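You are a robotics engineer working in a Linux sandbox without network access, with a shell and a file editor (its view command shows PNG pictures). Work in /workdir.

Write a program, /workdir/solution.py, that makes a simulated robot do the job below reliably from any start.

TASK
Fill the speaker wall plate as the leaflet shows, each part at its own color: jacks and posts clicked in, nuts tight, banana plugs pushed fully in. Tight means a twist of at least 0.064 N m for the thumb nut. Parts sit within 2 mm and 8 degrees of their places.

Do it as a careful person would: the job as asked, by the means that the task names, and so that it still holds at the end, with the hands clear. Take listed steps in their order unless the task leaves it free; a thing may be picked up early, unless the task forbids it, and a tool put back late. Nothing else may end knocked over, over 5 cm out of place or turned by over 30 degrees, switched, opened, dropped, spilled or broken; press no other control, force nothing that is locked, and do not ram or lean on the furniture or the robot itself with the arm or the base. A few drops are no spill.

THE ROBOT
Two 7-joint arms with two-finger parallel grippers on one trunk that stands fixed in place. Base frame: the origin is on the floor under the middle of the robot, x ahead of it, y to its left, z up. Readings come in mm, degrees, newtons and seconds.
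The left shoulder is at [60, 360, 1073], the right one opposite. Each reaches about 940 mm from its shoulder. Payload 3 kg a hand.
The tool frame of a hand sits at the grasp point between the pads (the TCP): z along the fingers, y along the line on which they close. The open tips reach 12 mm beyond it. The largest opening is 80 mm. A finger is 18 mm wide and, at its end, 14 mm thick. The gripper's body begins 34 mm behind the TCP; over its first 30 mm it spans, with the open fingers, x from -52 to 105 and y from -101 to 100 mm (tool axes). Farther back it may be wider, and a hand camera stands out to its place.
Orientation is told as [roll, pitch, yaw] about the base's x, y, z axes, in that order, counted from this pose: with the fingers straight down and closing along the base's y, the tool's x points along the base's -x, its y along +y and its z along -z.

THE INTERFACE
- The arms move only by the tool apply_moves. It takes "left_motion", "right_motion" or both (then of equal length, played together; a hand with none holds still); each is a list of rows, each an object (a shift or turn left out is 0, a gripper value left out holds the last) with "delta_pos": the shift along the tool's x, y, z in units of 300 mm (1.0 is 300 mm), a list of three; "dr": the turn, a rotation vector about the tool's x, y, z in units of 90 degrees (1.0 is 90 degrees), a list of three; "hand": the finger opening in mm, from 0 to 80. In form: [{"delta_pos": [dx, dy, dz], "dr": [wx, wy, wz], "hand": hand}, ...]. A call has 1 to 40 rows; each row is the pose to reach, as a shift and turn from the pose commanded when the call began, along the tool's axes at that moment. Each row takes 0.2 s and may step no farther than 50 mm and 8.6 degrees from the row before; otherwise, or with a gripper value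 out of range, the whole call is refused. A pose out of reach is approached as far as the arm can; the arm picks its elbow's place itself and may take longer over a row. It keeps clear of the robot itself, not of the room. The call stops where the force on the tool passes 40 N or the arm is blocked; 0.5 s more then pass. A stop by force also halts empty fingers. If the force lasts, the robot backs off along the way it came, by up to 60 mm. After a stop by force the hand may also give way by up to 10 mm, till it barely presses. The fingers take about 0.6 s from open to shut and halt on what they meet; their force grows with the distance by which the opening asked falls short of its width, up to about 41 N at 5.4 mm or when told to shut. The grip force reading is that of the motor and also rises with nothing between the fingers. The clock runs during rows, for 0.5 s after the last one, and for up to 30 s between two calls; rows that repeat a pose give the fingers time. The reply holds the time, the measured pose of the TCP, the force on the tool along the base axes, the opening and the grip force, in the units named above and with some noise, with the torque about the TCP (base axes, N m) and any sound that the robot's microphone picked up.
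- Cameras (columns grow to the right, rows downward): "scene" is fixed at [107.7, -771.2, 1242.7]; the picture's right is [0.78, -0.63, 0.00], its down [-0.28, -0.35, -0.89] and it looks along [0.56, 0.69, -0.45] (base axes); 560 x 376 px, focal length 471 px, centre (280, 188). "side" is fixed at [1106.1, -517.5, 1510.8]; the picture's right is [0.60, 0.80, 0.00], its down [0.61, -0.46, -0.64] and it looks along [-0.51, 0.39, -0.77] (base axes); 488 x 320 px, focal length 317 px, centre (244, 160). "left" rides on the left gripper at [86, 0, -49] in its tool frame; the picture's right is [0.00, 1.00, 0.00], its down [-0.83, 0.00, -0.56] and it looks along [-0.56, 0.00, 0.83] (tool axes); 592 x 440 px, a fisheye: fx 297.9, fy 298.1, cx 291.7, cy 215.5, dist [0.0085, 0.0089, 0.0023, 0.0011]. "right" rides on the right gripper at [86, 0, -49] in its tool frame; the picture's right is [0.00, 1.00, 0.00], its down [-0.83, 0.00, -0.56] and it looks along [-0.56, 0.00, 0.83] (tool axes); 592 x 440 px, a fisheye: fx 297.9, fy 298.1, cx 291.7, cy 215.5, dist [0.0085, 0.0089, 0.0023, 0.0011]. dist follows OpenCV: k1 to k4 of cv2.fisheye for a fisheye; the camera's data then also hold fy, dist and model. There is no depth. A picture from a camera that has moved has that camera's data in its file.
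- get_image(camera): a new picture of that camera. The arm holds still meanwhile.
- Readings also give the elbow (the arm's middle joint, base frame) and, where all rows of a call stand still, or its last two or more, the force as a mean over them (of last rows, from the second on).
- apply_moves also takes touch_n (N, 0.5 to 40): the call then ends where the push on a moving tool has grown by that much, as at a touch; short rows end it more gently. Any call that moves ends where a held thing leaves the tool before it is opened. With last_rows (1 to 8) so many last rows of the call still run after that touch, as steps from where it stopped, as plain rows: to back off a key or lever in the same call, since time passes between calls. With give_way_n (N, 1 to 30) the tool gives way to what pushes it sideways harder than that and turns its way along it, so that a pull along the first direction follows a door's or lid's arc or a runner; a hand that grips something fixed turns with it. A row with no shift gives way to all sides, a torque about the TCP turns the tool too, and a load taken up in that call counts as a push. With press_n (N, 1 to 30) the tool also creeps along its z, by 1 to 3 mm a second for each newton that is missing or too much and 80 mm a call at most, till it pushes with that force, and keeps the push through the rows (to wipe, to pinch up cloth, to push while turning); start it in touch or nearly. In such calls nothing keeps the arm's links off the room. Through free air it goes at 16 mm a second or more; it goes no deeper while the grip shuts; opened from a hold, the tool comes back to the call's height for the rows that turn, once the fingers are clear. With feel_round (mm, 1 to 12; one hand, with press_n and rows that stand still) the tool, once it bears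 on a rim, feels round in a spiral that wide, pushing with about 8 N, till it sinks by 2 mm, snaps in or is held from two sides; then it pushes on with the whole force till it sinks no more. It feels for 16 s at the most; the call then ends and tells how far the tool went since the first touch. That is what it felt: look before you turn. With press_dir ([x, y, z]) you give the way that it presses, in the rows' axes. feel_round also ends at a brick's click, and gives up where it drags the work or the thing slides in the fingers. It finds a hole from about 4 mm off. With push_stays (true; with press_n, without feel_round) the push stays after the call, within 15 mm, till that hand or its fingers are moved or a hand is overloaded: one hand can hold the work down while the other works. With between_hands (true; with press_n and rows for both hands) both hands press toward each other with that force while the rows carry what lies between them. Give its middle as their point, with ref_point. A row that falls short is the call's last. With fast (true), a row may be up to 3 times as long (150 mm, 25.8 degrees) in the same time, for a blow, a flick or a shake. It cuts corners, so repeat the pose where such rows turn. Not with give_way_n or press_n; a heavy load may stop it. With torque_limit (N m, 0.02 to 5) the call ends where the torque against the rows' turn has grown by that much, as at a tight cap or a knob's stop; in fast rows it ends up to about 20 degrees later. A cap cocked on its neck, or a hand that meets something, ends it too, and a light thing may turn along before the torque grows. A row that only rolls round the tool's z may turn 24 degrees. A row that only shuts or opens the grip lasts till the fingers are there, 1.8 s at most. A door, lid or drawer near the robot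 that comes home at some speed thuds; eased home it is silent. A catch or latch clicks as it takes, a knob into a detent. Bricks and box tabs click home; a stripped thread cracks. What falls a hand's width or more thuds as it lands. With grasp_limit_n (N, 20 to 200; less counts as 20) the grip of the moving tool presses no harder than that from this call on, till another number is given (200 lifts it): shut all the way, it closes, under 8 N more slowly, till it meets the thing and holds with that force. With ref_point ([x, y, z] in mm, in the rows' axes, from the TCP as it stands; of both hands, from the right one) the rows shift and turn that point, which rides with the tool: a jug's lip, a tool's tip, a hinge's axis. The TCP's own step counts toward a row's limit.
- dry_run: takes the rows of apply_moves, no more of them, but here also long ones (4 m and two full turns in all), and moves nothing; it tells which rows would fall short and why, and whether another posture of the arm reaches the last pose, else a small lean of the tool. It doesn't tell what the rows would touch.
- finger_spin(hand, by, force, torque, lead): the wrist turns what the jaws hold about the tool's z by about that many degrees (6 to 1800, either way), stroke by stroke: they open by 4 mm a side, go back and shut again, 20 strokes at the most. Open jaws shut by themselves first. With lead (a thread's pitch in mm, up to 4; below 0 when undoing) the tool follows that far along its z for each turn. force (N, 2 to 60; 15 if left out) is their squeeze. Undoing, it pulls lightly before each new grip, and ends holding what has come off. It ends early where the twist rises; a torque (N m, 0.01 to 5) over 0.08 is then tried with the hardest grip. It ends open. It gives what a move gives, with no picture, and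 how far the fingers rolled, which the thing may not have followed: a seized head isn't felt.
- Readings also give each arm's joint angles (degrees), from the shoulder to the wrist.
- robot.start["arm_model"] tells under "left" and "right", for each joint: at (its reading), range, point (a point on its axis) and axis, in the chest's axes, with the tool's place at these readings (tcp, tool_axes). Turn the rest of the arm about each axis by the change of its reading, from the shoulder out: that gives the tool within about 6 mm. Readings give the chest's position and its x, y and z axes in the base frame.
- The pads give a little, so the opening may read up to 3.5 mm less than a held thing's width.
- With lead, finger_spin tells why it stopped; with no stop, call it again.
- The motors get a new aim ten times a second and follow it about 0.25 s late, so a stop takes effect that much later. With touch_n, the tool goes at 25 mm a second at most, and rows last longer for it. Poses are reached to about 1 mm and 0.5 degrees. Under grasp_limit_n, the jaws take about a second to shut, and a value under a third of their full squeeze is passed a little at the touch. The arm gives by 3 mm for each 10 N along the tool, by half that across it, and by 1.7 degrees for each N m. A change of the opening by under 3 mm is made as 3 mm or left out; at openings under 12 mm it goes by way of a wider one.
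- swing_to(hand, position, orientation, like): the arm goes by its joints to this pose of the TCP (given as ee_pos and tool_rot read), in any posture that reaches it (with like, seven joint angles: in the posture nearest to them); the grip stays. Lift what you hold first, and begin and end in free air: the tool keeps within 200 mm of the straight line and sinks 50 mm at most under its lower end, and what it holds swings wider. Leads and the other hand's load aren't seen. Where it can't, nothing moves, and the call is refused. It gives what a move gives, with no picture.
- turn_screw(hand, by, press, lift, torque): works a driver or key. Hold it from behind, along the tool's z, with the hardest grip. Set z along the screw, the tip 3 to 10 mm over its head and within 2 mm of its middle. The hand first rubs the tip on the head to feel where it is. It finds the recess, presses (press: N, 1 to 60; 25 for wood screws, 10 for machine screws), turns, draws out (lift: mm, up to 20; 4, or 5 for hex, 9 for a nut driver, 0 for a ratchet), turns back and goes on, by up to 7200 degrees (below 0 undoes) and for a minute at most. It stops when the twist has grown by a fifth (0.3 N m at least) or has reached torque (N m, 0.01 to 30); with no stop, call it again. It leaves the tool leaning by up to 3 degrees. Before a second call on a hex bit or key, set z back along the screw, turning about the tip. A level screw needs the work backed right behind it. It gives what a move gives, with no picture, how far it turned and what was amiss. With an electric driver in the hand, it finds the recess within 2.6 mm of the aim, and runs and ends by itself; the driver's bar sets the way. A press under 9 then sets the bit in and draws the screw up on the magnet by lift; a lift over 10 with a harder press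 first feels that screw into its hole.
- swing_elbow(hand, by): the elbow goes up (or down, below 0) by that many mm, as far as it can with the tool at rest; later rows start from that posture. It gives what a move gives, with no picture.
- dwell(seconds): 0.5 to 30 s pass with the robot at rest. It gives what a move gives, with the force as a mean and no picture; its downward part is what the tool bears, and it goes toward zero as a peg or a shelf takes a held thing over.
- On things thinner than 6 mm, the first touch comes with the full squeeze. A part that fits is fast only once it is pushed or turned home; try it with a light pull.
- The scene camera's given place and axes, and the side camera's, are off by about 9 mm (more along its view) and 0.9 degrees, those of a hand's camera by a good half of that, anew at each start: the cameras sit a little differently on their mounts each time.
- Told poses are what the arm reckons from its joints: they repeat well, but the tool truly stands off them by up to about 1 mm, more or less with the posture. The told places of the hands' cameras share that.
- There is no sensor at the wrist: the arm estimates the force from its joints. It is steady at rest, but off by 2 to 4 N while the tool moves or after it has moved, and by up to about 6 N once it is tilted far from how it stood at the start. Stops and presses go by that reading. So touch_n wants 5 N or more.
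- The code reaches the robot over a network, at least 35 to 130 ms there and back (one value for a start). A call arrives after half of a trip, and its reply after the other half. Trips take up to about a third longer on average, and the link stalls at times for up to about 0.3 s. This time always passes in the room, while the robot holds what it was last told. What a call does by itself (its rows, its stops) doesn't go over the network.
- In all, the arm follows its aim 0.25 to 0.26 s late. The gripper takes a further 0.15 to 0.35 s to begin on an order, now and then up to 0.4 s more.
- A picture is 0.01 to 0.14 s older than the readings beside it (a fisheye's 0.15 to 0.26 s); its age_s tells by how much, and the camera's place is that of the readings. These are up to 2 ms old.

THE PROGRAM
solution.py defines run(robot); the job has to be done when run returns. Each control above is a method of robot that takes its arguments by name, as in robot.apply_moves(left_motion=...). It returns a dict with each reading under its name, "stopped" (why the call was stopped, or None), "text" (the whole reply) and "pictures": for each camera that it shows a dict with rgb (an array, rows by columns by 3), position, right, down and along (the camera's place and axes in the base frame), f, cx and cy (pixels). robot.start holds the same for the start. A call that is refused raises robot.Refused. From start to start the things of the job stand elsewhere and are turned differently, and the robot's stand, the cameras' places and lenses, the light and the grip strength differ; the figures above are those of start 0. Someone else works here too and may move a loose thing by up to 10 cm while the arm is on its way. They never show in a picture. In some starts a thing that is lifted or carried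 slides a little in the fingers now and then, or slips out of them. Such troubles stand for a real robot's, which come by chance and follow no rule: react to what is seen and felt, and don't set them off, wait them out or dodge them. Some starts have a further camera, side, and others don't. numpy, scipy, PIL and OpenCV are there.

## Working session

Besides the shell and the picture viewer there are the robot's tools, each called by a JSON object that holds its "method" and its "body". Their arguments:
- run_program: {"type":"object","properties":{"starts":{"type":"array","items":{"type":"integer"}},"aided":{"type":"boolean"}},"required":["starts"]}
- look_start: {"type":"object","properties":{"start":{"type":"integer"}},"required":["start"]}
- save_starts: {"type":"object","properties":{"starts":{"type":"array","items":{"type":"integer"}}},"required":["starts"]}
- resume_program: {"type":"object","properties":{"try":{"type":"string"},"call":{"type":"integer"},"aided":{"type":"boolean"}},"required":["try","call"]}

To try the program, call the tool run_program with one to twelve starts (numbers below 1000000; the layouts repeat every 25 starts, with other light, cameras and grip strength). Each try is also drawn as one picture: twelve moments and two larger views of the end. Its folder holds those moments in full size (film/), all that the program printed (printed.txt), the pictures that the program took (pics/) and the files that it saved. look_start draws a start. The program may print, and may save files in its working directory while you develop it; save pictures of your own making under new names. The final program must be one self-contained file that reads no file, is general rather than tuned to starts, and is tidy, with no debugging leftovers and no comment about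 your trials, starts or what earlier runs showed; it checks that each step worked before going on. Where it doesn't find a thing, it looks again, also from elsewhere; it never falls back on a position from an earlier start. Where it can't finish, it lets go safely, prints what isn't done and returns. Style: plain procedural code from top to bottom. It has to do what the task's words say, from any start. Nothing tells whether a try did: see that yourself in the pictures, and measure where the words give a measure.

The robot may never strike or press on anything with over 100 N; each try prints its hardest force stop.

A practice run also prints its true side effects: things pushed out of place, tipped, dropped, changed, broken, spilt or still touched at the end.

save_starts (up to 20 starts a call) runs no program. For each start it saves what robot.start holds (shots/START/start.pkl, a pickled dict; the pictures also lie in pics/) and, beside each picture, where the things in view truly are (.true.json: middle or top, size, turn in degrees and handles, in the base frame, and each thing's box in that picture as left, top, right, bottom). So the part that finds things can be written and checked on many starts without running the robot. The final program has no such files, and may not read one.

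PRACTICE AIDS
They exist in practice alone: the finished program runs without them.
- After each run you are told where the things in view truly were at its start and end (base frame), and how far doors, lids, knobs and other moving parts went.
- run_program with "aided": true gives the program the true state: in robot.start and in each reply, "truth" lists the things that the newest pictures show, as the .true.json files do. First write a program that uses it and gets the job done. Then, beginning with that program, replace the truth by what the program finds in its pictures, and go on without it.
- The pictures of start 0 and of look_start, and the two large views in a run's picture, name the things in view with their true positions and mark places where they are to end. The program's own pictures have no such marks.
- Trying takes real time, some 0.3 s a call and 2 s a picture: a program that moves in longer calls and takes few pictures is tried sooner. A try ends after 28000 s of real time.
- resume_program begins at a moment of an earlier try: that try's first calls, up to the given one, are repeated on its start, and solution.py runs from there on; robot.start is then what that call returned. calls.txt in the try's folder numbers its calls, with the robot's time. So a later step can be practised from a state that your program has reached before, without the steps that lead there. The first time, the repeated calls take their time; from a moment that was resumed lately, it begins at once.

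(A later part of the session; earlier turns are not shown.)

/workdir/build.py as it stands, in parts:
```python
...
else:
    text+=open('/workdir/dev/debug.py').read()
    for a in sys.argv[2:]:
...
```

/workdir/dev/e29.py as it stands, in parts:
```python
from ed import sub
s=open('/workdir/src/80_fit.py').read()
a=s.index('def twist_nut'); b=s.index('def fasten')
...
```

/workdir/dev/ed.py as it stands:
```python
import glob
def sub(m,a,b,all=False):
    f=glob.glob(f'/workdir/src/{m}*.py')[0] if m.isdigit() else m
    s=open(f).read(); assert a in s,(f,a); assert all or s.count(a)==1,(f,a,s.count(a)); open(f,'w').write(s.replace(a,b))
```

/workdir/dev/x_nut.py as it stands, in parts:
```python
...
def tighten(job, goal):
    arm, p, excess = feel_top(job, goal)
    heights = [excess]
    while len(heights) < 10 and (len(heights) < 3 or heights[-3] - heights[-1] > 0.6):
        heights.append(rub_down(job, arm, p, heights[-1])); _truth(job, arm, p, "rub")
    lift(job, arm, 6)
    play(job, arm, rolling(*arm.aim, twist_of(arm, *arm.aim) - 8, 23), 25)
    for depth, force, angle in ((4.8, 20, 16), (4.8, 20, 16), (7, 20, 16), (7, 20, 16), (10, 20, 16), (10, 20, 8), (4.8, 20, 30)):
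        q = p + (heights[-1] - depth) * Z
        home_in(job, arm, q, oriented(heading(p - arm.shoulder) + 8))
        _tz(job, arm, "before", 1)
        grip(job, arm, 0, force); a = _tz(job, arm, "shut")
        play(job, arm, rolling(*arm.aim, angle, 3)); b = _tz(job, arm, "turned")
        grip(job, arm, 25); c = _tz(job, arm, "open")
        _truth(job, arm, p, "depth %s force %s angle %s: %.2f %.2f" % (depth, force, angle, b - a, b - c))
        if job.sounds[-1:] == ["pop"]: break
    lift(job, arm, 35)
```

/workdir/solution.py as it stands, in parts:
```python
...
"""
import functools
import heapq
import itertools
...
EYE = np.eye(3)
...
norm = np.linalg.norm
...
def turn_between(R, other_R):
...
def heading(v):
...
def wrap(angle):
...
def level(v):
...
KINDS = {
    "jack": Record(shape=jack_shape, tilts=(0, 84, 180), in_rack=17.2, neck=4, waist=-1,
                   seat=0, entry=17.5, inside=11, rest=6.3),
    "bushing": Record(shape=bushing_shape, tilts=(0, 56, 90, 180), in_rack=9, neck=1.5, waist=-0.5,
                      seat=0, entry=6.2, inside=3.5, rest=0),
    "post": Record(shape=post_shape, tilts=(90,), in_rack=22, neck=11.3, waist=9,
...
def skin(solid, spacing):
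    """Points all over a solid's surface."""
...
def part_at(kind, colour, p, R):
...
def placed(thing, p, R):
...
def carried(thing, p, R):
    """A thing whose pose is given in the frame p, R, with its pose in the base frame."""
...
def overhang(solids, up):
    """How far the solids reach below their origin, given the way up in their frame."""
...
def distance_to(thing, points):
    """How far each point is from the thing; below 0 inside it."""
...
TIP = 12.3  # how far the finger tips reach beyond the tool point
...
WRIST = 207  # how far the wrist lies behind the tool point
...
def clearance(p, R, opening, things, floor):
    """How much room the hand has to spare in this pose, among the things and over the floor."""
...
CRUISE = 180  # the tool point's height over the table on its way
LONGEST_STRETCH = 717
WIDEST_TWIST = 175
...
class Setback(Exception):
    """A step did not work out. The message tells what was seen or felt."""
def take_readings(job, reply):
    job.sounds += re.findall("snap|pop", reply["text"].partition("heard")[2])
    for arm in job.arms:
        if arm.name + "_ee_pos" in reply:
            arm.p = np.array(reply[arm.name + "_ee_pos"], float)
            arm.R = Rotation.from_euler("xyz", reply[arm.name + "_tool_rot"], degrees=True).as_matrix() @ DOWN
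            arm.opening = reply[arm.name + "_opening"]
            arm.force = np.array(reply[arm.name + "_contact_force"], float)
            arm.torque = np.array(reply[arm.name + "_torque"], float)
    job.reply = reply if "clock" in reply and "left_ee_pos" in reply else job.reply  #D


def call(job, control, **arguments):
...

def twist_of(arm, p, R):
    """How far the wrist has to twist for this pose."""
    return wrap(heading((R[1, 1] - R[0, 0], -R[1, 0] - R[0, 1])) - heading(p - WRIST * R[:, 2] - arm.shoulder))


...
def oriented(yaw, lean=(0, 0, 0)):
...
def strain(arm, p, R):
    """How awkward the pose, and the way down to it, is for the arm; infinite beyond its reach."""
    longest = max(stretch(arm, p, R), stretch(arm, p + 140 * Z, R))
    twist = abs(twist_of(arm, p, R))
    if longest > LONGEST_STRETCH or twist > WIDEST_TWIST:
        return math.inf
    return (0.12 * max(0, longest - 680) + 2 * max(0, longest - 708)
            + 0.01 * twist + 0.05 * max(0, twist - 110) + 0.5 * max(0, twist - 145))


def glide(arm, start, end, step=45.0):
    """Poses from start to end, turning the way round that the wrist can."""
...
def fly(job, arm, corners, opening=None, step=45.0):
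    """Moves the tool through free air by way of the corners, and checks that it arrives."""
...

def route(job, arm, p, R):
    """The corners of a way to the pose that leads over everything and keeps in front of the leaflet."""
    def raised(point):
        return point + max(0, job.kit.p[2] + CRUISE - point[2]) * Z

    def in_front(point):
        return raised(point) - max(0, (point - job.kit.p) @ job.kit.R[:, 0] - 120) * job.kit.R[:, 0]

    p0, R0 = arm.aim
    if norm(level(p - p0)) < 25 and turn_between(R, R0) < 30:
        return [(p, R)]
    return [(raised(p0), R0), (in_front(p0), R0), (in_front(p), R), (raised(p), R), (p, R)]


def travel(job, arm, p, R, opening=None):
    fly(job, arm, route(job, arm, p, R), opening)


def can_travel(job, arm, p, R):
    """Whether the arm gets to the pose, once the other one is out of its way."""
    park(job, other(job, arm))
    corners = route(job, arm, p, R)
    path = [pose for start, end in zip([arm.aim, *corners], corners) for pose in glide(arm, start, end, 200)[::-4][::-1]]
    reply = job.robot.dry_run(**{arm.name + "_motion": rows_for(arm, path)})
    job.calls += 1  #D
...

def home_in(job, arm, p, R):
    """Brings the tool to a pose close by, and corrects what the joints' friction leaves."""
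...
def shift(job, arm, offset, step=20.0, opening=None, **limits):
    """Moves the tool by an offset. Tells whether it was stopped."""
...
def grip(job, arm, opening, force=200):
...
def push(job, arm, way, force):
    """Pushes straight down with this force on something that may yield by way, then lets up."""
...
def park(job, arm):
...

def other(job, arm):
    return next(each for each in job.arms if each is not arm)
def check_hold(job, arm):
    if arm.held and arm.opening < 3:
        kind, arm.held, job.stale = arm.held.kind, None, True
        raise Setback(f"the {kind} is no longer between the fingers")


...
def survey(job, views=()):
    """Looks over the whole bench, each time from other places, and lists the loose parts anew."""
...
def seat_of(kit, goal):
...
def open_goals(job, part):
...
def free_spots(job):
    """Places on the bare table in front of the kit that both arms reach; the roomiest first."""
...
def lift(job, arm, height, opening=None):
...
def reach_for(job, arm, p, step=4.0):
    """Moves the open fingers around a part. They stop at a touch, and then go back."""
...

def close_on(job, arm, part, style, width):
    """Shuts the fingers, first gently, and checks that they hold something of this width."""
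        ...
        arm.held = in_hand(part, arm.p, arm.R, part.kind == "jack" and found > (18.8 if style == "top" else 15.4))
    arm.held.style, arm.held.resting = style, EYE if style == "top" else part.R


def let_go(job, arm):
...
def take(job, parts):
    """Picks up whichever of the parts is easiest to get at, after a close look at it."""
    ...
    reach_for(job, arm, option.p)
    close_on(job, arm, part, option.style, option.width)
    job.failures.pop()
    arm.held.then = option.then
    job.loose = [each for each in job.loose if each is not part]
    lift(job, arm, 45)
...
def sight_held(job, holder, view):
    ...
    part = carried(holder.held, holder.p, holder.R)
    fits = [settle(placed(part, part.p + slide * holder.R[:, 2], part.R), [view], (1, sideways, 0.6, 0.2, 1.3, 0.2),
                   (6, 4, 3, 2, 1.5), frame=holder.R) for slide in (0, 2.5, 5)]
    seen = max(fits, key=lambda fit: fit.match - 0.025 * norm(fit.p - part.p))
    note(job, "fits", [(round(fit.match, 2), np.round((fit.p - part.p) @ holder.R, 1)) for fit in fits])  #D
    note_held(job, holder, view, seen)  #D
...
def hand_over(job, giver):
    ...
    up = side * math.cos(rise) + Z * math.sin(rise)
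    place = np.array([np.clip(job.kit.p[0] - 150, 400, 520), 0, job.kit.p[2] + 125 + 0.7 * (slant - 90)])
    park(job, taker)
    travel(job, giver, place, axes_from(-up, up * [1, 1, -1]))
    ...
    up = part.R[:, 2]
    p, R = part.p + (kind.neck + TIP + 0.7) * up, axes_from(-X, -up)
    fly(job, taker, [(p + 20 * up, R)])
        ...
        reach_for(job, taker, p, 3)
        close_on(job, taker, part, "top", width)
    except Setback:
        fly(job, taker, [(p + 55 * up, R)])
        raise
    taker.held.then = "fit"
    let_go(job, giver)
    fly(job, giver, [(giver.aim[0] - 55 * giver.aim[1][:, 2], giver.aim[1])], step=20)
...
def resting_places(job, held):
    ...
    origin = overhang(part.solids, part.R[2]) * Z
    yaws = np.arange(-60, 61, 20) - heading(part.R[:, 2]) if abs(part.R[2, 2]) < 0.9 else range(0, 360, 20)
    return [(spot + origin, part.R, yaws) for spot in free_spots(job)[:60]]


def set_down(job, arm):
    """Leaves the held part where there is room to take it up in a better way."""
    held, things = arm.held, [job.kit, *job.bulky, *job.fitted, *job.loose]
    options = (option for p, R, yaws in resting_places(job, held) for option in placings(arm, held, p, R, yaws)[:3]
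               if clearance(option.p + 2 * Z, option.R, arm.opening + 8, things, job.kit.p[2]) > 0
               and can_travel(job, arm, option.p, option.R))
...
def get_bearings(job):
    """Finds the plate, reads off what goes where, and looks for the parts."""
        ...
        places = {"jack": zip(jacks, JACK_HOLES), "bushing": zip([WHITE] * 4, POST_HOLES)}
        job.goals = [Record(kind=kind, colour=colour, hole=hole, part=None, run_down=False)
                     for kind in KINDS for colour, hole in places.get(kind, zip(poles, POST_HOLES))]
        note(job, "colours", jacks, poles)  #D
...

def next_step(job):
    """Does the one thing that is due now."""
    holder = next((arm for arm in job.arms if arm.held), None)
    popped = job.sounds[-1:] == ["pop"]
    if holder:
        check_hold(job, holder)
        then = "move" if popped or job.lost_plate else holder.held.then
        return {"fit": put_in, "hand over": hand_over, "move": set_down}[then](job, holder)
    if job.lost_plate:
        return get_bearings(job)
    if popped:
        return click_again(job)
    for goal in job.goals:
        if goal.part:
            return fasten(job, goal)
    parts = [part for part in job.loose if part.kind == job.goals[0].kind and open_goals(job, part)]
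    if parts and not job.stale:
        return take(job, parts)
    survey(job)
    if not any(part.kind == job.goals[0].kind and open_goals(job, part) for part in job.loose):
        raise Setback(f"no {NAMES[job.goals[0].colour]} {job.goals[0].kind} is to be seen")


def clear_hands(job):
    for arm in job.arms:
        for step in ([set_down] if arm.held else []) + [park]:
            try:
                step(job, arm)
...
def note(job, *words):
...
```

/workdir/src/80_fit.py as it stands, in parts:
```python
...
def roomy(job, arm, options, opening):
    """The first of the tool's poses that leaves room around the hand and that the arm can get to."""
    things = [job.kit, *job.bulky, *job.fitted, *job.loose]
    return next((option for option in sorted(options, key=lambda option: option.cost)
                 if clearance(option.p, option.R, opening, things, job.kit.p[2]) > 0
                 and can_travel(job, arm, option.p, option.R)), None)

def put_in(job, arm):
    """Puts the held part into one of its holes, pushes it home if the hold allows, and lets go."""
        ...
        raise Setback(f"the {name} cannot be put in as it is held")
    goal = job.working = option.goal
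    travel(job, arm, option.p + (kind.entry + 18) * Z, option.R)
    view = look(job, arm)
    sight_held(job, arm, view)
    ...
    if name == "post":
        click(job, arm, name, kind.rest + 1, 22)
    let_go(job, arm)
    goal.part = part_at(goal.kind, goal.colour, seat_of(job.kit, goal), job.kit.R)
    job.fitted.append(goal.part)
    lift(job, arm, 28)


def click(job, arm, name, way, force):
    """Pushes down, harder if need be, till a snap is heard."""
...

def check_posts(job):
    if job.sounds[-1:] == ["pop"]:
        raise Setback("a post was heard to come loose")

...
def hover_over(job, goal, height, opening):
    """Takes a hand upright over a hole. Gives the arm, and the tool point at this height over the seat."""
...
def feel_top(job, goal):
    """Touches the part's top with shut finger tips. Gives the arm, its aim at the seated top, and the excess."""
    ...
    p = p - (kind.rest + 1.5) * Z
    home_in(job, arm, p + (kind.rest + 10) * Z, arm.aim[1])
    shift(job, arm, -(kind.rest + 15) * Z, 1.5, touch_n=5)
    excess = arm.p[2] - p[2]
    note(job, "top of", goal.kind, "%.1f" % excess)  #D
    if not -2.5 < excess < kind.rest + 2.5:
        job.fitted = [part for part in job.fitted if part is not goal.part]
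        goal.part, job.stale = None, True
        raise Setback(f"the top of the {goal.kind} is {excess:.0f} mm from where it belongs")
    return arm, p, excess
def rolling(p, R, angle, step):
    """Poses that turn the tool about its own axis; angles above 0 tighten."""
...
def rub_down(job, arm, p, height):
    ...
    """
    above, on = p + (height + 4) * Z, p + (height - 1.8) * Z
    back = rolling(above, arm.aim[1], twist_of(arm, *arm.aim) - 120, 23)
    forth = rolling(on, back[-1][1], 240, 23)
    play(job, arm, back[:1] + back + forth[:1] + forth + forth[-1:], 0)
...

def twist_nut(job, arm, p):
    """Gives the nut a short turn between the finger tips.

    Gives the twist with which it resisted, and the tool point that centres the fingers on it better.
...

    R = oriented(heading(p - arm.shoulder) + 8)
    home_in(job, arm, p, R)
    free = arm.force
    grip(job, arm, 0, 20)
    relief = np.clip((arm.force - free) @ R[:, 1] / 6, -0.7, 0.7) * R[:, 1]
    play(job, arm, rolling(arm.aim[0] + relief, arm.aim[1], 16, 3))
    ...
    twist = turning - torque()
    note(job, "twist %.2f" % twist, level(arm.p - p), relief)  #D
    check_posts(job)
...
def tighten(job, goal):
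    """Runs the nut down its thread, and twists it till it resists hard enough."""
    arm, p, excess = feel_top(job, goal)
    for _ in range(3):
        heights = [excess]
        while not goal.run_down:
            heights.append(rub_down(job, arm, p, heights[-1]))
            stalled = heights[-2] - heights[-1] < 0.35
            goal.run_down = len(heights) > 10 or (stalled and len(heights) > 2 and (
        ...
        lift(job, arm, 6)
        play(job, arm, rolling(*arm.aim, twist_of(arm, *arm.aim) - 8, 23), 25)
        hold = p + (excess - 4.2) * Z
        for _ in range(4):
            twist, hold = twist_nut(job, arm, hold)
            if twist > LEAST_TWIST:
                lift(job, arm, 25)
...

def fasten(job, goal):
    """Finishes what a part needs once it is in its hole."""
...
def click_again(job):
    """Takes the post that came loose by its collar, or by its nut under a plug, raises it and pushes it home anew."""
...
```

```bash
cd /workdir && for a in "0 107 114" "0 278 286" "4 236 249" "5 450 460" "13 100 113" "21 170 181"; do set -- $a; echo "== $a"; dev/lg 037_start$1 $2 $3 200 | grep -v "fits\|marks"; done; grep -l "no longer" runs/03[0-6]*/log.txt
```

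```text
== 0 107 114
108 t201/343 mv l 3 [860.1 11.7 823.8] e [-0.2 -0.2 0.4] 0.2 F [2.6, 0.0, -1.1] o 47.8 
109 t201/346 again green jack [134.1 195. 10.4] tilt 88 head 29 share 0.77 match 0.54 
110 t201/347 option left green jack anyhow move [858. 13. 758.] lean 40 twist 148 open 53/26 cost 56.5 room 68
111 t204/349 mv l 2 [857.1 12.8 788.4] e [-0.5 -0.2 -0. ] 0.3 F [1.5, 0.7, -1.8] o 52.8 
112 t206/351 mv l 8 [857.7 13. 758.4] e [ 0.1 0. -0. ] 0.2 F [1.2, 0.6, -0.6] o 52.8 {T8} 
113 t209/355 mv l 1 [857.9 13.2 758.4] e [ 0.3 0.2 -0. ] 0.1 F [2.4, -0.4, -1.8] o 8.0 {G20} 
114 t210/357 mv l 4 [857.4 12.9 803.8] e [-0.2 -0.1 0.4] 0.2 F [1.5, 0.8, -0.8] o 0.0 ['stop4 the held thing left the tool; ']
114 t210/357 SETBACK the jack is no longer between the fingers
114 t210/357 STEP goals 18 held [None, None]
== 0 278 286
278 t484/789 mv r 1 [ 591. -109.6 761.9] e [-0.3 0.3 0.7] 0.2 F [0.6, 0.0, 1.9] o 20.2 {G200} 
279 t485/792 mv r 4 [ 591.3 -109.5 806.4] e [0. 0.4 0.2] 0.2 F [-0.2, 1.4, 1.5] o 20.2 
279 t485/792 STEP goals 15 held [None, ('bushing', 'fit')]
281 t488/798 mv r 13 [ 759.4 -138.5 824.5] e [ 0.1 -0.1 0.2] 0.1 F [0.9, -0.3, -1.7] o 20.2 
282 t488/800 held bushing match 0.45 shift [-0.16 -0.55 2.75] turn [-0.05 -1.65 -0. ] tilt 2 | true off [ 0.1 0.9 -1.1] tilt 0 yaw 80.0
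283 t490/802 mv r 2 [ 759.6 -137.7 812.6] e [ 0. 0.3 -0.3] 0.4 F [-0.1, 1.5, 0.4] o 20.2 
284 t491/804 mv r 11 [ 759.6 -138.2 807.4] e [ 0. -0.4 10.6] 0.1 F [1.1, 0.5, 0.4] o 6.8 {T6} ['stop4 the held thing left the tool; ']
284 t491/804 lowered 4.7 [-0. -0.16 0. ]
285 t509/835 mv r 3 [ 757.2 -140.1 805.7] e [-2.4 -1.9 -1.7] 0.5 F [5.9, -1.3, 5.4] o 0.0 {'press_n': 6, 'feel_round': 3} ['the right tool went since the first touch: [-2.6, -1.9, 0.0]']
286 t510/837 mv r 7 [ 756.5 -139.8 805.7] e [-0.7 0.3 9. ] 0.6 F [2.5, -0.4, 0.6] o 0.0 {T6} ["stop4 's line, as far along as the tool got"]
286 t510/837 SETBACK the bushing is no longer between the fingers
286 t510/837 STEP goals 15 held [None, None]
== 4 236 249
236 t374/667 option right white bushing top fit [627. 167. 760.] lean 0 twist -43 open 33/21 cost 2.3 room 195
237 t379/673 mv r 19 [626.4 168.1 895.3] e [-1. 0.9 0.6] 0.2 F [1.2, -0.4, -0.4] o 33.1 
239 t381/676 mv r 3 [626.5 167.3 825.2] e [-0.9 0.1 0.5] 0.2 F [0.8, -0.1, -1.3] o 33.1 
240 t381/679 again white bushing [-56.7 256.6 6.3] tilt 0 head -0 share 0.69 match 0.63 | true off [ 2. -0.4 -0. ] tilt 0 yaw 127.0
241 t381/680 option right white bushing top fit [627. 166. 760.] lean 0 twist -43 open 33/21 cost 2.3 room 195
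242 t383/681 mv r 2 [627. 167. 789.9] e [ 0. 0.6 -0. ] 0.3 F [0.8, 0.1, -0.7] o 33.1 
243 t385/684 mv r 8 [627.5 166.8 760.4] e [0.5 0.4 0.5] 0.1 F [0.2, -1.0, 0.7] o 33.1 {T8} 
244 t386/686 mv r 1 [627.5 166.6 760.2] e [0.5 0.2 0.3] 0.1 F [0.5, -1.1, 0.5] o 20.9 {G20} 
245 t388/688 mv r 1 [627.4 166.6 760.2] e [0.4 0.2 0.3] 0.1 F [0.3, -1.2, 0.6] o 20.7 {G200} 
246 t389/691 mv r 4 [627.2 166.6 804.1] e [ 0.2 0.2 -0.8] 0.1 F [1.4, 0.3, -0.1] o 8.0 ['stop4 the held thing left the tool; ']
246 t389/691 SETBACK the right arm did not get to [627. 166. 805.]
246 t389/691 STEP goals 14 held [None, ('bushing', 'fit')]
248 t393/695 mv r 17 [ 710.4 -141.7 822.6] e [ 0.2 -0.5 -0. ] 0.3 F [0.7, 0.0, -0.1] o 0.0 
249 t393/697 SETBACK the bushing is no longer between the fingers
249 t393/697 STEP goals 14 held [None, None]
== 5 450 460
450 t704/1231 mv l 3 [512.2 -87.5 844.3] e [-0.2 0.6 0.1] 0.2 F [-0.3, -0.9, -2.3] o 16.3 
450 t704/1231 STEP goals 10 held [None, None]
450 t704/1231 STEP goals 9 held [None, None]
451 t704/1238 option left black post anyhow move [483. 95. 757.] lean 16 twist 28 open 56/44 cost 44.2 room 208
452 t711/1241 mv l 13 [482.1 95. 892.2] e [-0.6 -0.1 0.1] 0.3 F [-1.4, -0.5, 0.3] o 56.3 
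454 t712/1244 mv l 3 [483. 95.9 821.9] e [ 0.3 0.8 -0.2] 0.3 F [-1.6, -0.7, 0.7] o 56.3 
455 t712/1247 again black post [-55.3 235. 8.4] tilt 90 head 63 share 0.77 match 0.59 | true off [-0.1 -0.8 -0. ] tilt 90 yaw 63.0
456 t712/1251 option left black post anyhow move [483. 96. 757.] lean 16 twist 29 open 56/44 cost 43.9 room 208
457 t716/1252 mv l 2 [482.6 95.5 786.9] e [ 0.1 -0.2 -0.2] 0.5 F [-0.5, -0.5, 0.9] o 56.3 
458 t718/1254 mv l 8 [482.4 95.3 757.3] e [-0.1 -0.4 0.2] 0.2 F [1.0, -1.1, 1.8] o 56.3 {T8} 
459 t720/1257 mv l 1 [483.3 96.1 757.6] e [0.8 0.4 0.5] 0.5 F [4.2, -0.3, 0.9] o 21.9 {G20} 
460 t721/1258 mv l 4 [482.7 95.4 790.7] e [ 0.2 -0.3 -11.4] 0.2 F [1.6, -0.7, -1.8] o 0.0 ['stop3 the held thing left the tool; ']
460 t721/1258 SETBACK the post is no longer between the fingers
460 t721/1258 STEP goals 9 held [None, None]
== 13 100 113
100 t171/311 mv r 4 [330.3 28. 804.1] e [ 0. -0.1 -0.1] 0.1 F [3.7, -0.8, -0.7] o 28.7 
100 t171/311 STEP goals 18 held [None, None]
101 t176/317 mv r 23 [ 379. -490.7 1001. ] e [-1. -0.7 0.5] 0.0 F [1.2, -1.1, -0.6] o 28.7 
102 t176/317 option left blue jack foot hand over [328. 33. 755.] lean 0 twist -9 open 31/15 cost 11.8 room 236
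103 t180/320 mv l 14 [326.2 33. 889.9] e [-1.4 0.2 -0.1] 0.2 F [-0.4, -0.7, 1.3] o 31.1 
105 t181/323 mv l 3 [327.4 32.8 819.6] e [-0.2 -0. -0.4] 0.0 F [-0.6, -1.0, 1.2] o 31.1 
106 t181/326 again blue jack [-152. 117.6 10.4] tilt 80 head -57 share 0.85 match 0.43 
107 t181/327 option left blue jack foot hand over [327. 36. 755.] lean 0 twist -6 open 31/15 cost 11.3 room 238
108 t183/328 mv l 2 [326.8 36.3 784.9] e [ 0.1 -0. -0.1] 0.3 F [-0.2, -0.9, 1.0] o 31.1 
109 t185/330 mv l 8 [326.4 35.8 754.9] e [-0.3 -0.5 -0.1] 0.1 F [-1.6, -0.7, 1.4] o 31.1 {T8} 
110 t187/332 mv l 1 [326.4 35.8 754.9] e [-0.3 -0.5 -0.1] 0.1 F [-1.6, -0.6, 1.5] o 16.1 {G20} 
111 t188/333 mv l 1 [326.4 35.8 754.9] e [-0.3 -0.5 -0.1] 0.1 F [-1.6, -0.4, 1.5] o 15.7 {G200} 
112 t189/335 mv l 4 [326.2 35.8 799.7] e [-0.5 -0.5 -0.3] 0.1 F [-1.5, -1.2, 0.7] o 15.7 
112 t189/335 STEP goals 18 held [('jack', 'hand over'), None]
113 t191/339 mv l 18 [362.5 18.8 920.3] e [-37.5 18.8 61.5] 26.9 F [0.1, -0.1, 0.0] o 0.0 ['heard: thud', 'stop9 the held thing left the tool; ']
113 t191/339 SETBACK the jack is no longer between the fingers
113 t191/339 STEP goals 18 held [None, None]
== 21 170 181
170 t285/497 mv l 1 [523.9 -30.4 755. ] e [0. 0. 0.] 0.1 F [-0.8, 0.2, -0.7] o 41.8 {G200} 
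171 t287/498 mv l 4 [524.1 -29.9 800.2] e [0.2 0.5 0.2] 0.1 F [-1.5, 0.7, -0.2] o 41.8 
171 t287/498 STEP goals 17 held [None, None]
172 t287/500 option left purple jack anyhow move [519. -25. 755.] lean 0 twist -10 open 46/34 cost 35.2 room 192
173 t289/501 mv l 4 [519. -24.8 889.7] e [-0.5 -0.1 -0.6] 0.1 F [-1.0, 0.6, -0.3] o 45.8 
175 t290/504 mv l 3 [519.5 -25. 820.4] e [ 0. -0.3 0.1] 0.1 F [-1.1, 0.5, -0.4] o 45.8 
176 t290/507 again purple jack [-116.1 66.5 10.3] tilt 84 head 39 share 0.90 match 0.45 
177 t290/507 option left purple jack foot hand over [511. -31. 757.] lean 16 twist 86 open 31/15 cost 15.1 room 212
178 t296/513 mv l 23 [510.5 -31.1 787.2] e [-0.1 -0.1 -0.1] 0.2 F [0.0, 0.0, -1.5] o 30.8 
179 t298/516 mv l 8 [511.1 -31.2 757.4] e [ 0.5 -0.2 0.1] 0.1 F [-1.2, -0.4, -1.2] o 30.8 {T8} 
180 t299/518 mv l 1 [511.2 -31.1 757.4] e [ 0.6 -0.1 0.1] 0.1 F [-1.1, -0.4, -1.1] o 20.0 {G20} 
181 t301/519 mv l 1 [511.2 -31.1 757.5] e [ 0.6 -0.1 0.2] 0.1 F [-1.1, -0.4, -1.1] o 31.0 {G200} 
181 t301/519 SETBACK the fingers closed to 20 mm on a jack of 15 mm
181 t301/519 STEP goals 17 held [None, None]
runs/034_start18/log.txt
runs/034_start5/log.txt
```

```bash
cd /workdir && for a in "5 128 175" "18 70 125"; do set -- $a; echo "== $a"; dev/lg 037_start$1 $2 $3 230 | grep  "fits\|held\|lowered\|felt\|SETB\|top of\|option\|G20\|feel_round\|clicked" | sed 's/np.float64//g; s/array//g'; done; cat dev/g2.py
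```

```text
== 5 128 175
132 t236/424 option left blue jack foot hand over [390. -37. 755.] lean 0 twist -9 open 30/14 cost 11.6 room 231
135 t242/430 mv l 1 [390.4 -36.8 754.5] e [ 0.2 -0.1 -0.6] 0.1 F [0.3, -1.0, -0.7] o 16.0 {G20} 
136 t243/431 mv l 1 [390.4 -36.8 754.5] e [ 0.2 -0.1 -0.6] 0.1 F [0.3, -1.1, -0.7] o 16.0 {G200} 
137 t244/433 STEP goals 18 held [('jack', 'hand over'), None]
140 t251/449 fits [((0.26), ([-1.2, 1. , -0.1])), ((0.59), ([-2.1, 0.6, 4. ])), ((0.59), ([-1.8, 0.8, 4.3]))]
140 t251/449 held jack match 0.59 shift [-1.81 0.83 4.3 ] turn [ 0.05 2.35 -0.02] tilt 43 
143 t256/457 mv r 1 [401.1 -26.6 874.4] e [ 0.4 -0.2 0.1] 0.1 F [-0.2, 0.1, 1.1] o 18.2 {G20} 
144 t257/459 mv r 1 [401.1 -26.6 874.4] e [ 0.4 -0.2 0.1] 0.1 F [-0.2, 0.2, 1.0] o 17.9 {G200} 
145 t259/461 mv l 1 [399.9 0.1 859.7] e [-0.2 -0. 0.1] 0.3 F [0.8, -1.0, -0.2] o 23.8 {G200} 
147 t265/470 STEP goals 18 held [None, ('jack', 'fit')]
150 t268/477 fits [((0.46), ([ 1.6, 0.6, -0.2])), ((0.39), ([0.5, 0.6, 0.9])), ((0.29), ([-1.4, 0.6, 3. ]))]
150 t268/477 held jack match 0.46 shift [ 1.57 0.56 -0.15] turn [-0.13 -0.04 0.06] tilt 0 
152 t271/482 lowered 19.0 [-0.31 0.38 0. ]
153 t276/489 mv r 3 [ 570.1 -141.2 815.3] e [-0.7 -1.3 -5.9] 0.5 F [0.8, 0.4, 3.0] o 17.9 {'press_n': 6, 'feel_round': 3} ['the right tool went since the first touch: [-0.8, -1.4, -6.3]', 'stop3 it sank and bears again, or is held
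154 t277/491 felt 11.9 [-1.01 -1.04 0. ]
154 t277/491 SETBACK the jack stays 12 mm above its place
154 t277/491 STEP goals 18 held [None, ('jack', 'move')]
158 t285/503 mv r 1 [387.1 -34.6 777.2] e [0. 0. 0.] 0.3 F [-0.4, -1.0, 1.8] o 25.9 {G200} 
159 t286/505 STEP goals 18 held [None, None]
161 t290/510 option left blue jack top fit [385. -35. 776.] lean 0 twist 90 open 30/18 cost 4.4 room 257
166 t295/521 option left blue jack top fit [386. -34. 774.] lean 0 twist -91 open 30/18 cost 4.8 room 247
170 t307/533 mv l 1 [386. -33.2 774.1] e [-0.3 0.5 0.1] 0.2 F [0.7, 0.0, -1.0] o 18.1 {G20} 
171 t308/535 mv l 1 [386. -33.2 774.1] e [-0.3 0.5 0.1] 0.2 F [0.7, -0.2, -1.0] o 17.9 {G200} 
172 t309/537 STEP goals 18 held [('jack', 'fit'), None]
175 t315/550 fits [((0.75), ([-0.5, 0.6, -1.3])), ((0.28), ([-0.5, 0.5, 1.7])), ((0.16), ([0.7, 0.5, 5.3]))]
175 t315/550 held jack match 0.75 shift [-0.53 0.58 -1.34] turn [ 0.07 0.1 -0.01] tilt 0 
== 18 70 125
73 t130/251 option right purple jack foot hand over [327. -89. 755.] lean 0 twist 16 open 30/14 cost 11.1 room 238
76 t137/257 mv r 1 [327.2 -88.8 754.9] e [ 0. 0.6 -0.1] 0.1 F [2.1, 2.2, -0.7] o 16.0 {G20} 
77 t137/259 mv r 1 [327.2 -88.8 754.9] e [ 0. 0.6 -0.1] 0.1 F [2.1, 2.3, -0.6] o 16.0 {G200} 
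78 t139/261 STEP goals 19 held [None, ('jack', 'hand over')]
81 t146/277 fits [((0.45), ([-1.5, 1. , 2. ])), ((0.45), ([-1.2, 0.7, 2.3])), ((0.44), ([-0.7, 0.3, 2.9]))]
81 t146/277 held jack match 0.45 shift [-1.2 0.68 2.31] turn [-0.03 2.13 0. ] tilt 42 
84 t152/286 mv l 1 [399.2 24.9 874.4] e [0.1 0.1 0.3] 0.3 F [0.4, 2.2, 3.3] o 18.1 {G20} 
85 t152/287 mv l 1 [399.2 25.3 874.3] e [0.1 0.5 0.2] 0.2 F [0.2, 2.0, 3.1] o 17.9 {G200} 
86 t154/290 mv r 1 [400.1 0.3 859.2] e [0.1 0. 0.2] 0.4 F [2.1, 0.2, -2.6] o 23.9 {G200} 
88 t160/299 STEP goals 19 held [('jack', 'fit'), None]
91 t164/308 fits [((0.29), ([-0.4, 0.4, -0.4])), ((0.21), ([-1.4, 0.3, 1.7])), ((0.36), ([ 2.3, -0. , 5.9]))]
91 t164/308 held jack match 0.29 shift [-0.44 0.36 -0.41] turn [-0.08 0.14 0.03] tilt 0 
94 t168/315 lowered 15.0 [ 0.26 -0.12 0. ]
95 t176/326 mv l 3 [ 486.4 -189.4 815.4] e [ 1.9 2.7 -1.3] 0.6 F [0.5, -1.7, 1.9] o 7.4 {'press_n': 6, 'feel_round': 3} ['the left tool went since the first touch: [1.7, 2.6, -1.4]', 'stop3 it sank and bears again, or is held from
96 t177/329 felt 13.7 [2.04 2.33 0. ]
96 t177/329 SETBACK the jack stays 14 mm above its place
96 t177/329 STEP goals 19 held [('jack', 'fit'), None]
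99 t178/333 fits [((0.19), ([ 0.3, -0.9, 0.4])), ((0.16), ([-1.3, -1.1, 2.1])), ((0.46), ([ 1.5, -1.6, 6.1]))]
99 t178/333 held jack match 0.46 shift [ 1.47 -1.61 6.14] turn [ 0.13 0.5 -0.09] tilt 1 
104 t184/343 lowered 19.3 [ 0.23 -0.3 0. ]
105 t196/361 mv l 3 [ 480.8 -193.2 822.5] e [-5.5 -2.3 -5.1] 1.2 F [1.5, 0.9, 1.5] o 7.4 {'press_n': 6, 'feel_round': 3} ['the left tool went since the first touch: [-5.8, -2.2, -5.1]', 'stop3 it sank and bears again, or is held f
106 t198/364 felt 14.2 [-5.32 -2.11 0. ]
106 t198/364 SETBACK the jack stays 14 mm above its place
106 t198/364 STEP goals 19 held [('jack', 'fit'), None]
109 t199/369 fits [((0.48), ([-1.2, 0.9, 0.3])), ((0.46), ([-2.2, 0.9, 1.3])), ((0.18), ([1.7, 0.6, 5.1]))]
109 t199/369 held jack match 0.48 shift [-1.2 0.86 0.28] turn [-0.11 -0.48 0.06] tilt 1 
111 t203/374 lowered 18.2 [-0.05 -0.37 0. ]
112 t220/402 mv l 3 [ 479.6 -189.7 821.7] e [-5.5 2.3 -4.9] 1.2 F [0.8, -6.6, 8.6] o 7.4 {'press_n': 6, 'feel_round': 3} ['the left tool went since the first touch: [-5.4, 2.2, -4.8]']
113 t221/405 felt 13.4 [-5.07 1.58 0. ]
113 t221/405 SETBACK the jack stays 13 mm above its place
113 t221/405 STEP goals 19 held [('jack', 'move'), None]
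117 t230/417 mv l 1 [333.3 -90.2 781.9] e [0. 0. 0.] 0.1 F [-0.2, -1.6, 2.0] o 15.4 {G200} 
118 t232/419 STEP goals 19 held [None, None]
119 t232/419 option left purple jack top fit [333. -91. 775.] lean 0 twist -1 open 30/18 cost 0.7 room 238
124 t234/427 option left purple jack top fit [336. -95. 774.] lean 0 twist 90 open 30/18 cost 4.5 room 260
from V import *
import glob,re
C={"post": 0.5, "nut": 8.6, "bushing": 0.95, "plug": 6.5}
rows=[]
for run in sorted(glob.glob('/workdir/runs/037*')+glob.glob('/workdir/runs/034*')):
    for l in open(run+'/log.txt'):
        m=re.match(r'(\d+) \S+ held (\w+) match',l)
        if not m or m[2]=='jack': continue
        try: v=getview(f'{run}/v{int(m[1]):04d}.pkl')
        except Exception as e: continue
        A=v.arm
        if not A.held: continue
        part=carried(A.held,A.p,A.R); c=lambda p:p.p+p.R[:,2]*C[p.kind]
        near=[t for t in v.d['truth'] or [] if part.kind in t['name'] and norm(c(part)-t['centre'])<20]
        if not near: continue
        t=np.array(min(near,key=lambda t:norm(c(part)-t['centre']))['centre'])+[0,0,0.7]
        F=[settle(placed(part,part.p+s*A.R[:,2],part.R),[v],(sx,0.4,0.6,0.2,1.3,0.2),(6,4,3,2,1.5),frame=A.R) for s,sx in((0,1),(2.5,.4),(5,.4))]
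        rows.append((run[-11:],m[1],part.kind,(t-c(part))@A.R,[(f.match,(c(f)-c(part))@A.R) for f in F]))
pickle.dump(rows,open('g2.pkl','wb'))
for r in rows:
    if abs(r[3][2])>1.6 or max(f[0] for f in r[4][1:])>r[4][0][0]+0.03: print(r[0],r[1],r[2],np.round(r[3],1),' '.join('%.2f%s'%(m,np.round(d,1)) for m,d in r[4]))
for k in C:
    E=np.array([r[3]-r[4][0][1] for r in rows if r[2]==k]); P=np.array([r[3] for r in rows if r[2]==k]); print(k,len(E),'fit err',E.mean(0).round(1),E.std(0).round(1),'prior',P.mean(0).round(1),P.std(0).round(1))
```

```bash
cd /workdir && cp -r src src_037 && grep -h " twist [-0-9]" runs/03*/log.txt | grep -v option | awk '{print $4}' | sort -n | uniq -c | tail -12; grep -il "crack" runs/*/log.txt runs/*/printed.txt 2>/dev/null | head; cat > /tmp/e1.py <<'E'
import sys; sys.path.insert(0,'/workdir/dev')
from ed import sub
# ---- arms
sub('10','import functools\n','import contextlib\nimport functools\n')
sub('10','in_rack=17.2, neck=4, waist=-1','in_rack=17.2, neck=2.8, waist=-1')
sub('50','''            arm.opening = reply[arm.name + "_opening"]
''','''            arm.opening = reply[arm.name + "_opening"]
            arm.joints = reply[arm.name + "_joint angles"]
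''')
sub('50','''def twist_of(arm, p, R):
    """How far the wrist has to twist for this pose."""
    return wrap(heading((R[1, 1] - R[0, 0], -R[1, 0] - R[0, 1])) - heading(p - WRIST * R[:, 2] - arm.shoulder))
''','''def middle_twist(arm):
    """The middle of the range through which the wrist can twist."""
    return -math.copysign(45, arm.shoulder[1])


def twist_of(arm, p, R):
    """How far the wrist has to twist for this pose."""
    twist = heading((R[1, 1] - R[0, 0], -R[1, 0] - R[0, 1])) - heading(p - WRIST * R[:, 2] - arm.shoulder)
    return wrap(twist - middle_twist(arm)) + middle_twist(arm)
''')
sub('50','''    twist = abs(twist_of(arm, p, R))
    if longest > LONGEST_STRETCH or twist > WIDEST_TWIST:
        return math.inf
    return (0.12 * max(0, longest - 680) + 2 * max(0, longest - 708)
            + 0.01 * twist + 0.05 * max(0, twist - 110) + 0.5 * max(0, twist - 145))
''','''    twist = twist_of(arm, p, R)
    wound = abs(twist - middle_twist(arm))
    if longest > LONGEST_STRETCH or wound > WIDEST_TWIST:
        return math.inf
    return (0.12 * max(0, longest - 680) + 2 * max(0, longest - 708)
            + 0.015 * abs(twist) + 0.05 * max(0, wound - 125) + 0.5 * max(0, wound - 148))
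''')
sub('50','''def route(job, arm, p, R):
    """The corners of a way to the pose that leads over everything and keeps in front of the leaflet."""
    def raised(point):
        return point + max(0, job.kit.p[2] + CRUISE - point[2]) * Z

    def in_front(point):
        return raised(point) - max(0, (point - job.kit.p) @ job.kit.R[:, 0] - 120) * job.kit.R[:, 0]

    p0, R0 = arm.aim
    if norm(level(p - p0)) < 25 and turn_between(R, R0) < 30:
        return [(p, R)]
    return [(raised(p0), R0), (in_front(p0), R0), (in_front(p), R), (raised(p), R), (p, R)]


def travel(job, arm, p, R, opening=None):
    fly(job, arm, route(job, arm, p, R), opening)
''','''def obstacles(job):
    return [job.kit, *job.bulky, *job.fitted, *job.loose]


def passes(job, arm, p, R):
    """Whether the hand and the part in it are well clear of everything in this pose."""
    part = carried(arm.held, p, R)
    points = part.skin[::5] @ part.R.T + part.p
    return (points[:, 2].min() > job.kit.p[2] + LOWEST_CARRY
            and all(distance_to(thing, points).min() > HEADROOM for thing in obstacles(job))
            and clearance(p, R, arm.opening, obstacles(job), job.kit.p[2] + LOWEST_CARRY) > HEADROOM)


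def route(job, arm, p, R):
    """The corners of a way to the pose that leads over everything and keeps in front of the leaflet.

    A part is carried no higher than it has to be.
    """
    def raised(point):
        return point + max(0, job.kit.p[2] + height - point[2]) * Z

    def in_front(point):
        return raised(point) - max(0, (point - job.kit.p) @ job.kit.R[:, 0] - 120) * job.kit.R[:, 0]

    p0, R0 = arm.aim
    if norm(level(p - p0)) < 25 and turn_between(R, R0) < 30:
        return [(p, R)]
    for height in range(70 if arm.held else CRUISE, CRUISE + 1, 10):
        way = [(raised(p0), R0), (in_front(p0), R0), (in_front(p), R), (raised(p), R)]
        if height == CRUISE or all(passes(job, arm, *pose) for start, end in zip(way, way[1:])
                                   for pose in glide(arm, start, end, 15)):
            return way + [(p, R)]


def travel(job, arm, p, R, opening=None):
    fly(job, arm, route(job, arm, p, R), opening, step=25 if arm.held else 45)
''')
sub('50','''LONGEST_STRETCH = 717''','''LOWEST_CARRY = 45  # a carried part stays this high over the table,
HEADROOM = 14  # and this far from all else
LONGEST_STRETCH = 717''')
sub('50','''def other(job, arm):''','''def straighten(job, arm):
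    """Swings an empty arm back into its plain posture if its elbow has wandered off to one side."""
    if abs(arm.joints[2]) > 50 and not arm.held:
        park(job, arm)
        outward = abs(heading(arm.p - arm.shoulder))
        with contextlib.suppress(job.robot.Refused):
            call(job, "swing_to", hand=arm.name, position=arm.p.tolist(), orientation=[0, 0, 0],
                 like=[-outward, -25, 0, 150, 0, 55, -outward])
        note(job, "swung", arm.name, np.round(arm.joints), np.round(arm.p))  #D
        arm.aim = arm.p, arm.R


def other(job, arm):''')
sub('50','''    if arm.held and arm.opening < 3:
        kind, arm.held, job.stale = arm.held.kind, None, True
        raise Setback(f"the {kind} is no longer between the fingers")
''','''    """Notices a part that has slipped out of the fingers, or has got into another hold between them."""
    held = arm.held
    if held and abs(arm.opening - held.width) > 3:
        call(job, "dwell", seconds=1.0)
        if arm.opening < 3:
            arm.held, job.stale = None, True
            job.loose.append(carried(held, arm.p, arm.R))
            raise Setback(f"the {held.kind} is no longer between the fingers")
        held.width = arm.opening
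        if held.then != "move":
            held.then = "move"
            raise Setback(f"the {held.kind} has shifted between the fingers")
''')
sub('55','''    park(job, other(job, arm))
    fly(job, arm, [(p, R)] if''','''    park(job, other(job, arm))
    straighten(job, arm)
    fly(job, arm, [(p, R)] if''')
# ---- handling
sub('70','''def close_on(job, arm, part, style, width):''','''def close_on(job, arm, part, style, width, then):''')
sub('70','''    arm.held.style, arm.held.resting = style, EYE if style == "top" else part.R
''','''    vars(arm.held).update(style=style, width=arm.opening, then=then, resting=EYE if style == "top" else part.R)
''')
sub('70','''option.style, option.width)
    job.failures.pop()
    arm.held.then = option.then
''','''option.style, option.width, option.then)
    job.failures.pop()
''')
sub('70','''(1, sideways, 0.6, 0.2, 1.3, 0.2),''','''(0.4, sideways, 0.6, 0.2, 1.3, 0.2),''')
sub('70','''    seen = max(fits, key=lambda fit: fit.match - 0.025 * norm(fit.p - part.p))
''','''    seen = max(fits, key=lambda fit: fit.match - np.abs((fit.p - part.p) @ holder.R) @ [0.06, 0, 0.02])
''')
sub('70','''    place = np.array([np.clip(job.kit.p[0] - 150, 400, 520), 0, job.kit.p[2] + 125 + 0.7 * (slant - 90)])
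''','''    tallest = max([job.kit.p[2] + 55] + [part.p[2] + overhang(part.solids, -Z) for part in job.fitted])
    place = np.array([max(job.kit.p[0] - 130, 400), 0, tallest + 40 + 0.7 * max(0, slant - 90)])
''')
sub('70','''(kind.neck + TIP + 0.7) * up''','''(kind.neck + TIP) * up''')
sub('70','''"top", width)
    except Setback:
        fly(job, taker, [(p + 55 * up, R)])
        raise
    taker.held.then = "fit"
''','''"top", width, "fit")
    except Setback:
        fly(job, taker, [(p + 55 * up, R)])
        raise
''')
sub('70','''    yaws = np.arange(-60, 61, 20) - heading(part.R[:, 2]) if abs(part.R[2, 2]) < 0.9 else range(0, 360, 20)
    return [(spot + origin, part.R, yaws) for spot in free_spots(job)[:60]]
''','''    ahead = [np.arange(-60, 61, 20) - heading(part.R[:, 2])] if abs(part.R[2, 2]) < 0.9 else []
    spots = free_spots(job)[:60]
    return [(spot + origin, part.R, yaws) for yaws in ahead + [range(0, 360, 20)] for spot in spots]
''')
sub('70','''    held, things = arm.held, [job.kit, *job.bulky, *job.fitted, *job.loose]
''','''    held = arm.held
''')
sub('70','''arm.opening + 8, things, job.kit.p[2])''','''arm.opening + 8, obstacles(job), job.kit.p[2])''')
# ---- fitting
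sub('80','''    things = [job.kit, *job.bulky, *job.fitted, *job.loose]
''','')
sub('80','''opening, things, job.kit.p[2])''','''opening, obstacles(job), job.kit.p[2])''')
sub('80','''    goal = job.working = option.goal
''','''    goal = job.working = option.goal
    goal.found_empty = False
''')
sub('80','''        click(job, arm, name, kind.rest + 1, 22)
    let_go(job, arm)
    goal.part = part_at(goal.kind, goal.colour, seat_of(job.kit, goal), job.kit.R)
    job.fitted.append(goal.part)
    lift(job, arm, 28)
''','''        click(job, arm, name, kind.rest + 1, 22)
        goal.clicked = True
    if name == "plug":
        check_posts(job)
    let_go(job, arm)
    note_in(job, goal)
    lift(job, arm, 28)
''')
sub('80','''def put_in(job, arm):''','''def note_in(job, goal):
    goal.part = part_at(goal.kind, goal.colour, seat_of(job.kit, goal), job.kit.R)
    job.fitted.append(goal.part)


def note_out(job, goal):
    job.fitted = [part for part in job.fitted if part is not goal.part]
    goal.part = None


def put_in(job, arm):''')
sub('80','''def check_posts(job):
    if job.sounds[-1:] == ["pop"]:
''','''def post_is_loose(job):
    return job.sounds[-1:] == ["pop"]


def check_posts(job):
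    if post_is_loose(job):
''')
sub('80','''    home_in(job, arm, p + (kind.rest + 10) * Z, arm.aim[1])
    shift(job, arm, -(kind.rest + 15) * Z, 1.5, touch_n=5)
''','''    home_in(job, arm, p + (kind.entry + 5) * Z, arm.aim[1])
    shift(job, arm, -(kind.entry + 10) * Z, 1.5, touch_n=5)
''')
sub('80','''        job.fitted = [part for part in job.fitted if part is not goal.part]
        goal.part, job.stale = None, True
''','''        note_out(job, goal)
        goal.found_empty = job.stale = True
''')
sub('80','''p + (height - 1.8) * Z
    back = rolling(above, arm.aim[1], twist_of(arm, *arm.aim) - 120, 23)
''','''p + (height - 1.4) * Z
    back = rolling(above, arm.aim[1], twist_of(arm, *arm.aim) - middle_twist(arm) - 120, 23)
''')
sub('80','''def twist_nut(job, arm, p):
    """Gives the nut a short turn between the finger tips.
''','''def twist_nut(job, arm, p, start, force):
    """Gives the nut a short turn between the finger tips, from the wrist's twist start on.
''')
sub('80','''    R = oriented(heading(p - arm.shoulder) + 8)
''','''    R = oriented(heading(p - arm.shoulder) + start)
''')
sub('80','''    grip(job, arm, 0, 20)
    relief =''','''    grip(job, arm, 0, force)
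    relief =''')
sub('80','''    note(job, "twist %.2f" % twist, level''','''    note(job, "twist %.2f" % twist, start, force, level''')
sub('80','''    """Runs the nut down its thread, and twists it till it resists hard enough."""
    arm, p, excess = feel_top(job, goal)
    for _ in range(3):
''','''    """Runs the nut down its thread, and twists it till it resists hard enough.

    The pads get a purchase on the nut only where they meet its ridges, so each grip is taken at another angle.
    """
    arm, p, excess = feel_top(job, goal)
    for force, first in ((20, 0), (26, 4), (32, 2)):
''')
sub('80','''twist_of(arm, *arm.aim) - 8, 23), 25)''','''twist_of(arm, *arm.aim) - first, 23), 25)''')
sub('80','''        for _ in range(4):
            twist, hold = twist_nut(job, arm, hold)
''','''        for start in range(first, 30, 8):
            twist, hold = twist_nut(job, arm, hold, start, force)
''')
s=open('/workdir/src/80_fit.py').read()
s=s[:s.index('def fasten(job, goal):')]+'''def click_post(job, hole):
    """Takes the post in this hole by its collar, raises it a little and pushes it home."""
    post = Record(kind="post", hole=hole)
    stack = [part for part in job.fitted if norm(level(part.p - seat_of(job.kit, post))) < 5]
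    job.fitted = [part for part in job.fitted if all(part is not each for each in stack)]
    try:
        arm, p = hover_over(job, post, TIP + 2.8, 26)
    finally:
        job.fitted += stack
    reach_for(job, arm, p)
    grip(job, arm, 0, 20)
    grip(job, arm, 0)
    try:
        lift(job, arm, 6)
        shift(job, arm, -10 * Z, 1.5, touch_n=6)
        click(job, arm, "post", 3, 22)
    finally:
        grip(job, arm, 26)
    lift(job, arm, 60)


def fasten(job, goal):
    """Finishes what a part needs once it is in its hole."""
    job.working = goal
    if goal.kind == "nut":
        tighten(job, goal)
    elif not goal.clicked:
        arm, p, excess = feel_top(job, goal)
        if goal.kind == "plug" and excess > 1:
            push(job, arm, excess, 12)
        if goal.kind == "jack" and excess > 2:
            click(job, arm, goal.kind, excess, 24)
            note(job, "clicked at %.1f" % (arm.p[2] - p[2]))  #D
        lift(job, arm, 20)
        if goal.kind == "post":
            click_post(job, goal.hole)
    check_posts(job)
    job.goals = [each for each in job.goals if each is not goal]


def unplug(job, goal):
    arm, p = hover_over(job, goal, KINDS["plug"].neck + TIP, 24)
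    reach_for(job, arm, p)
    close_on(job, arm, placed(goal.part, p - (KINDS["plug"].neck + TIP) * Z, job.kit.R), "top", 12.4, "move")
    note_out(job, goal)
    lift(job, arm, 45)


def mend_post(job):
    """Clicks a post in again, unless it snaps back once the hands are off it. A plug has to come out for that."""
    goal = job.working
    for arm in job.arms:
        park(job, arm)
    if post_is_loose(job) and goal.kind == "plug" and goal.part:
        unplug(job, goal)
    elif post_is_loose(job):
        click_post(job, goal.hole)
'''
open('/workdir/src/80_fit.py','w').write(s)
sub('90','part=None, run_down=False)','part=None,\n                            found_empty=False, clicked=False, run_down=False)')
sub('90','''    popped = job.sounds[-1:] == ["pop"]
''','')
sub('90','if popped or job.lost_plate','if post_is_loose(job) or job.lost_plate')
sub('90','''    if job.lost_plate:
        return get_bearings(job)
    if popped:
        return click_again(job)
    for goal in job.goals:
        if goal.part:
            return fasten(job, goal)
    parts = [part for part in job.loose if part.kind == job.goals[0].kind and open_goals(job, part)]
    if parts and not job.stale:
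        return take(job, parts)
    survey(job)
    if not any(part.kind == job.goals[0].kind and open_goals(job, part) for part in job.loose):
''','''    if job.lost_plate:
        return get_bearings(job)
    for arm in job.arms:
        straighten(job, arm)
    if post_is_loose(job):
        return mend_post(job)
    for part in due_parts(job):
        for goal in open_goals(job, part):
            if norm(level(part.p - seat_of(job.kit, goal))) < 6 and not goal.part and not goal.found_empty:
                job.loose = [each for each in job.loose if each is not part]
                note_in(job, goal)  # it may have fallen into its hole, which a touch will tell
    for goal in job.goals:
        if goal.part:
            return fasten(job, goal)
    if due_parts(job) and not job.stale:
        return take(job, due_parts(job))
    survey(job)
    if not due_parts(job):
''')
sub('90','''def next_step(job):''','''def due_parts(job):
    return [part for part in job.loose if part.kind == job.goals[0].kind and open_goals(job, part)]


def next_step(job):''')
E
python3 /tmp/e1.py && python3 build.py final && python3 -m pyflakes solution.py 2>&1 | head
```

```text
     10 0.04
     14 0.05
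     14 0.06
      9 0.07
      6 0.08
      3 0.09
      3 0.10
      4 0.11
      1 0.12
      3 0.13
      2 0.15
      1 0.32
final 1860 lines
python3.13: No module named pyflakes
```

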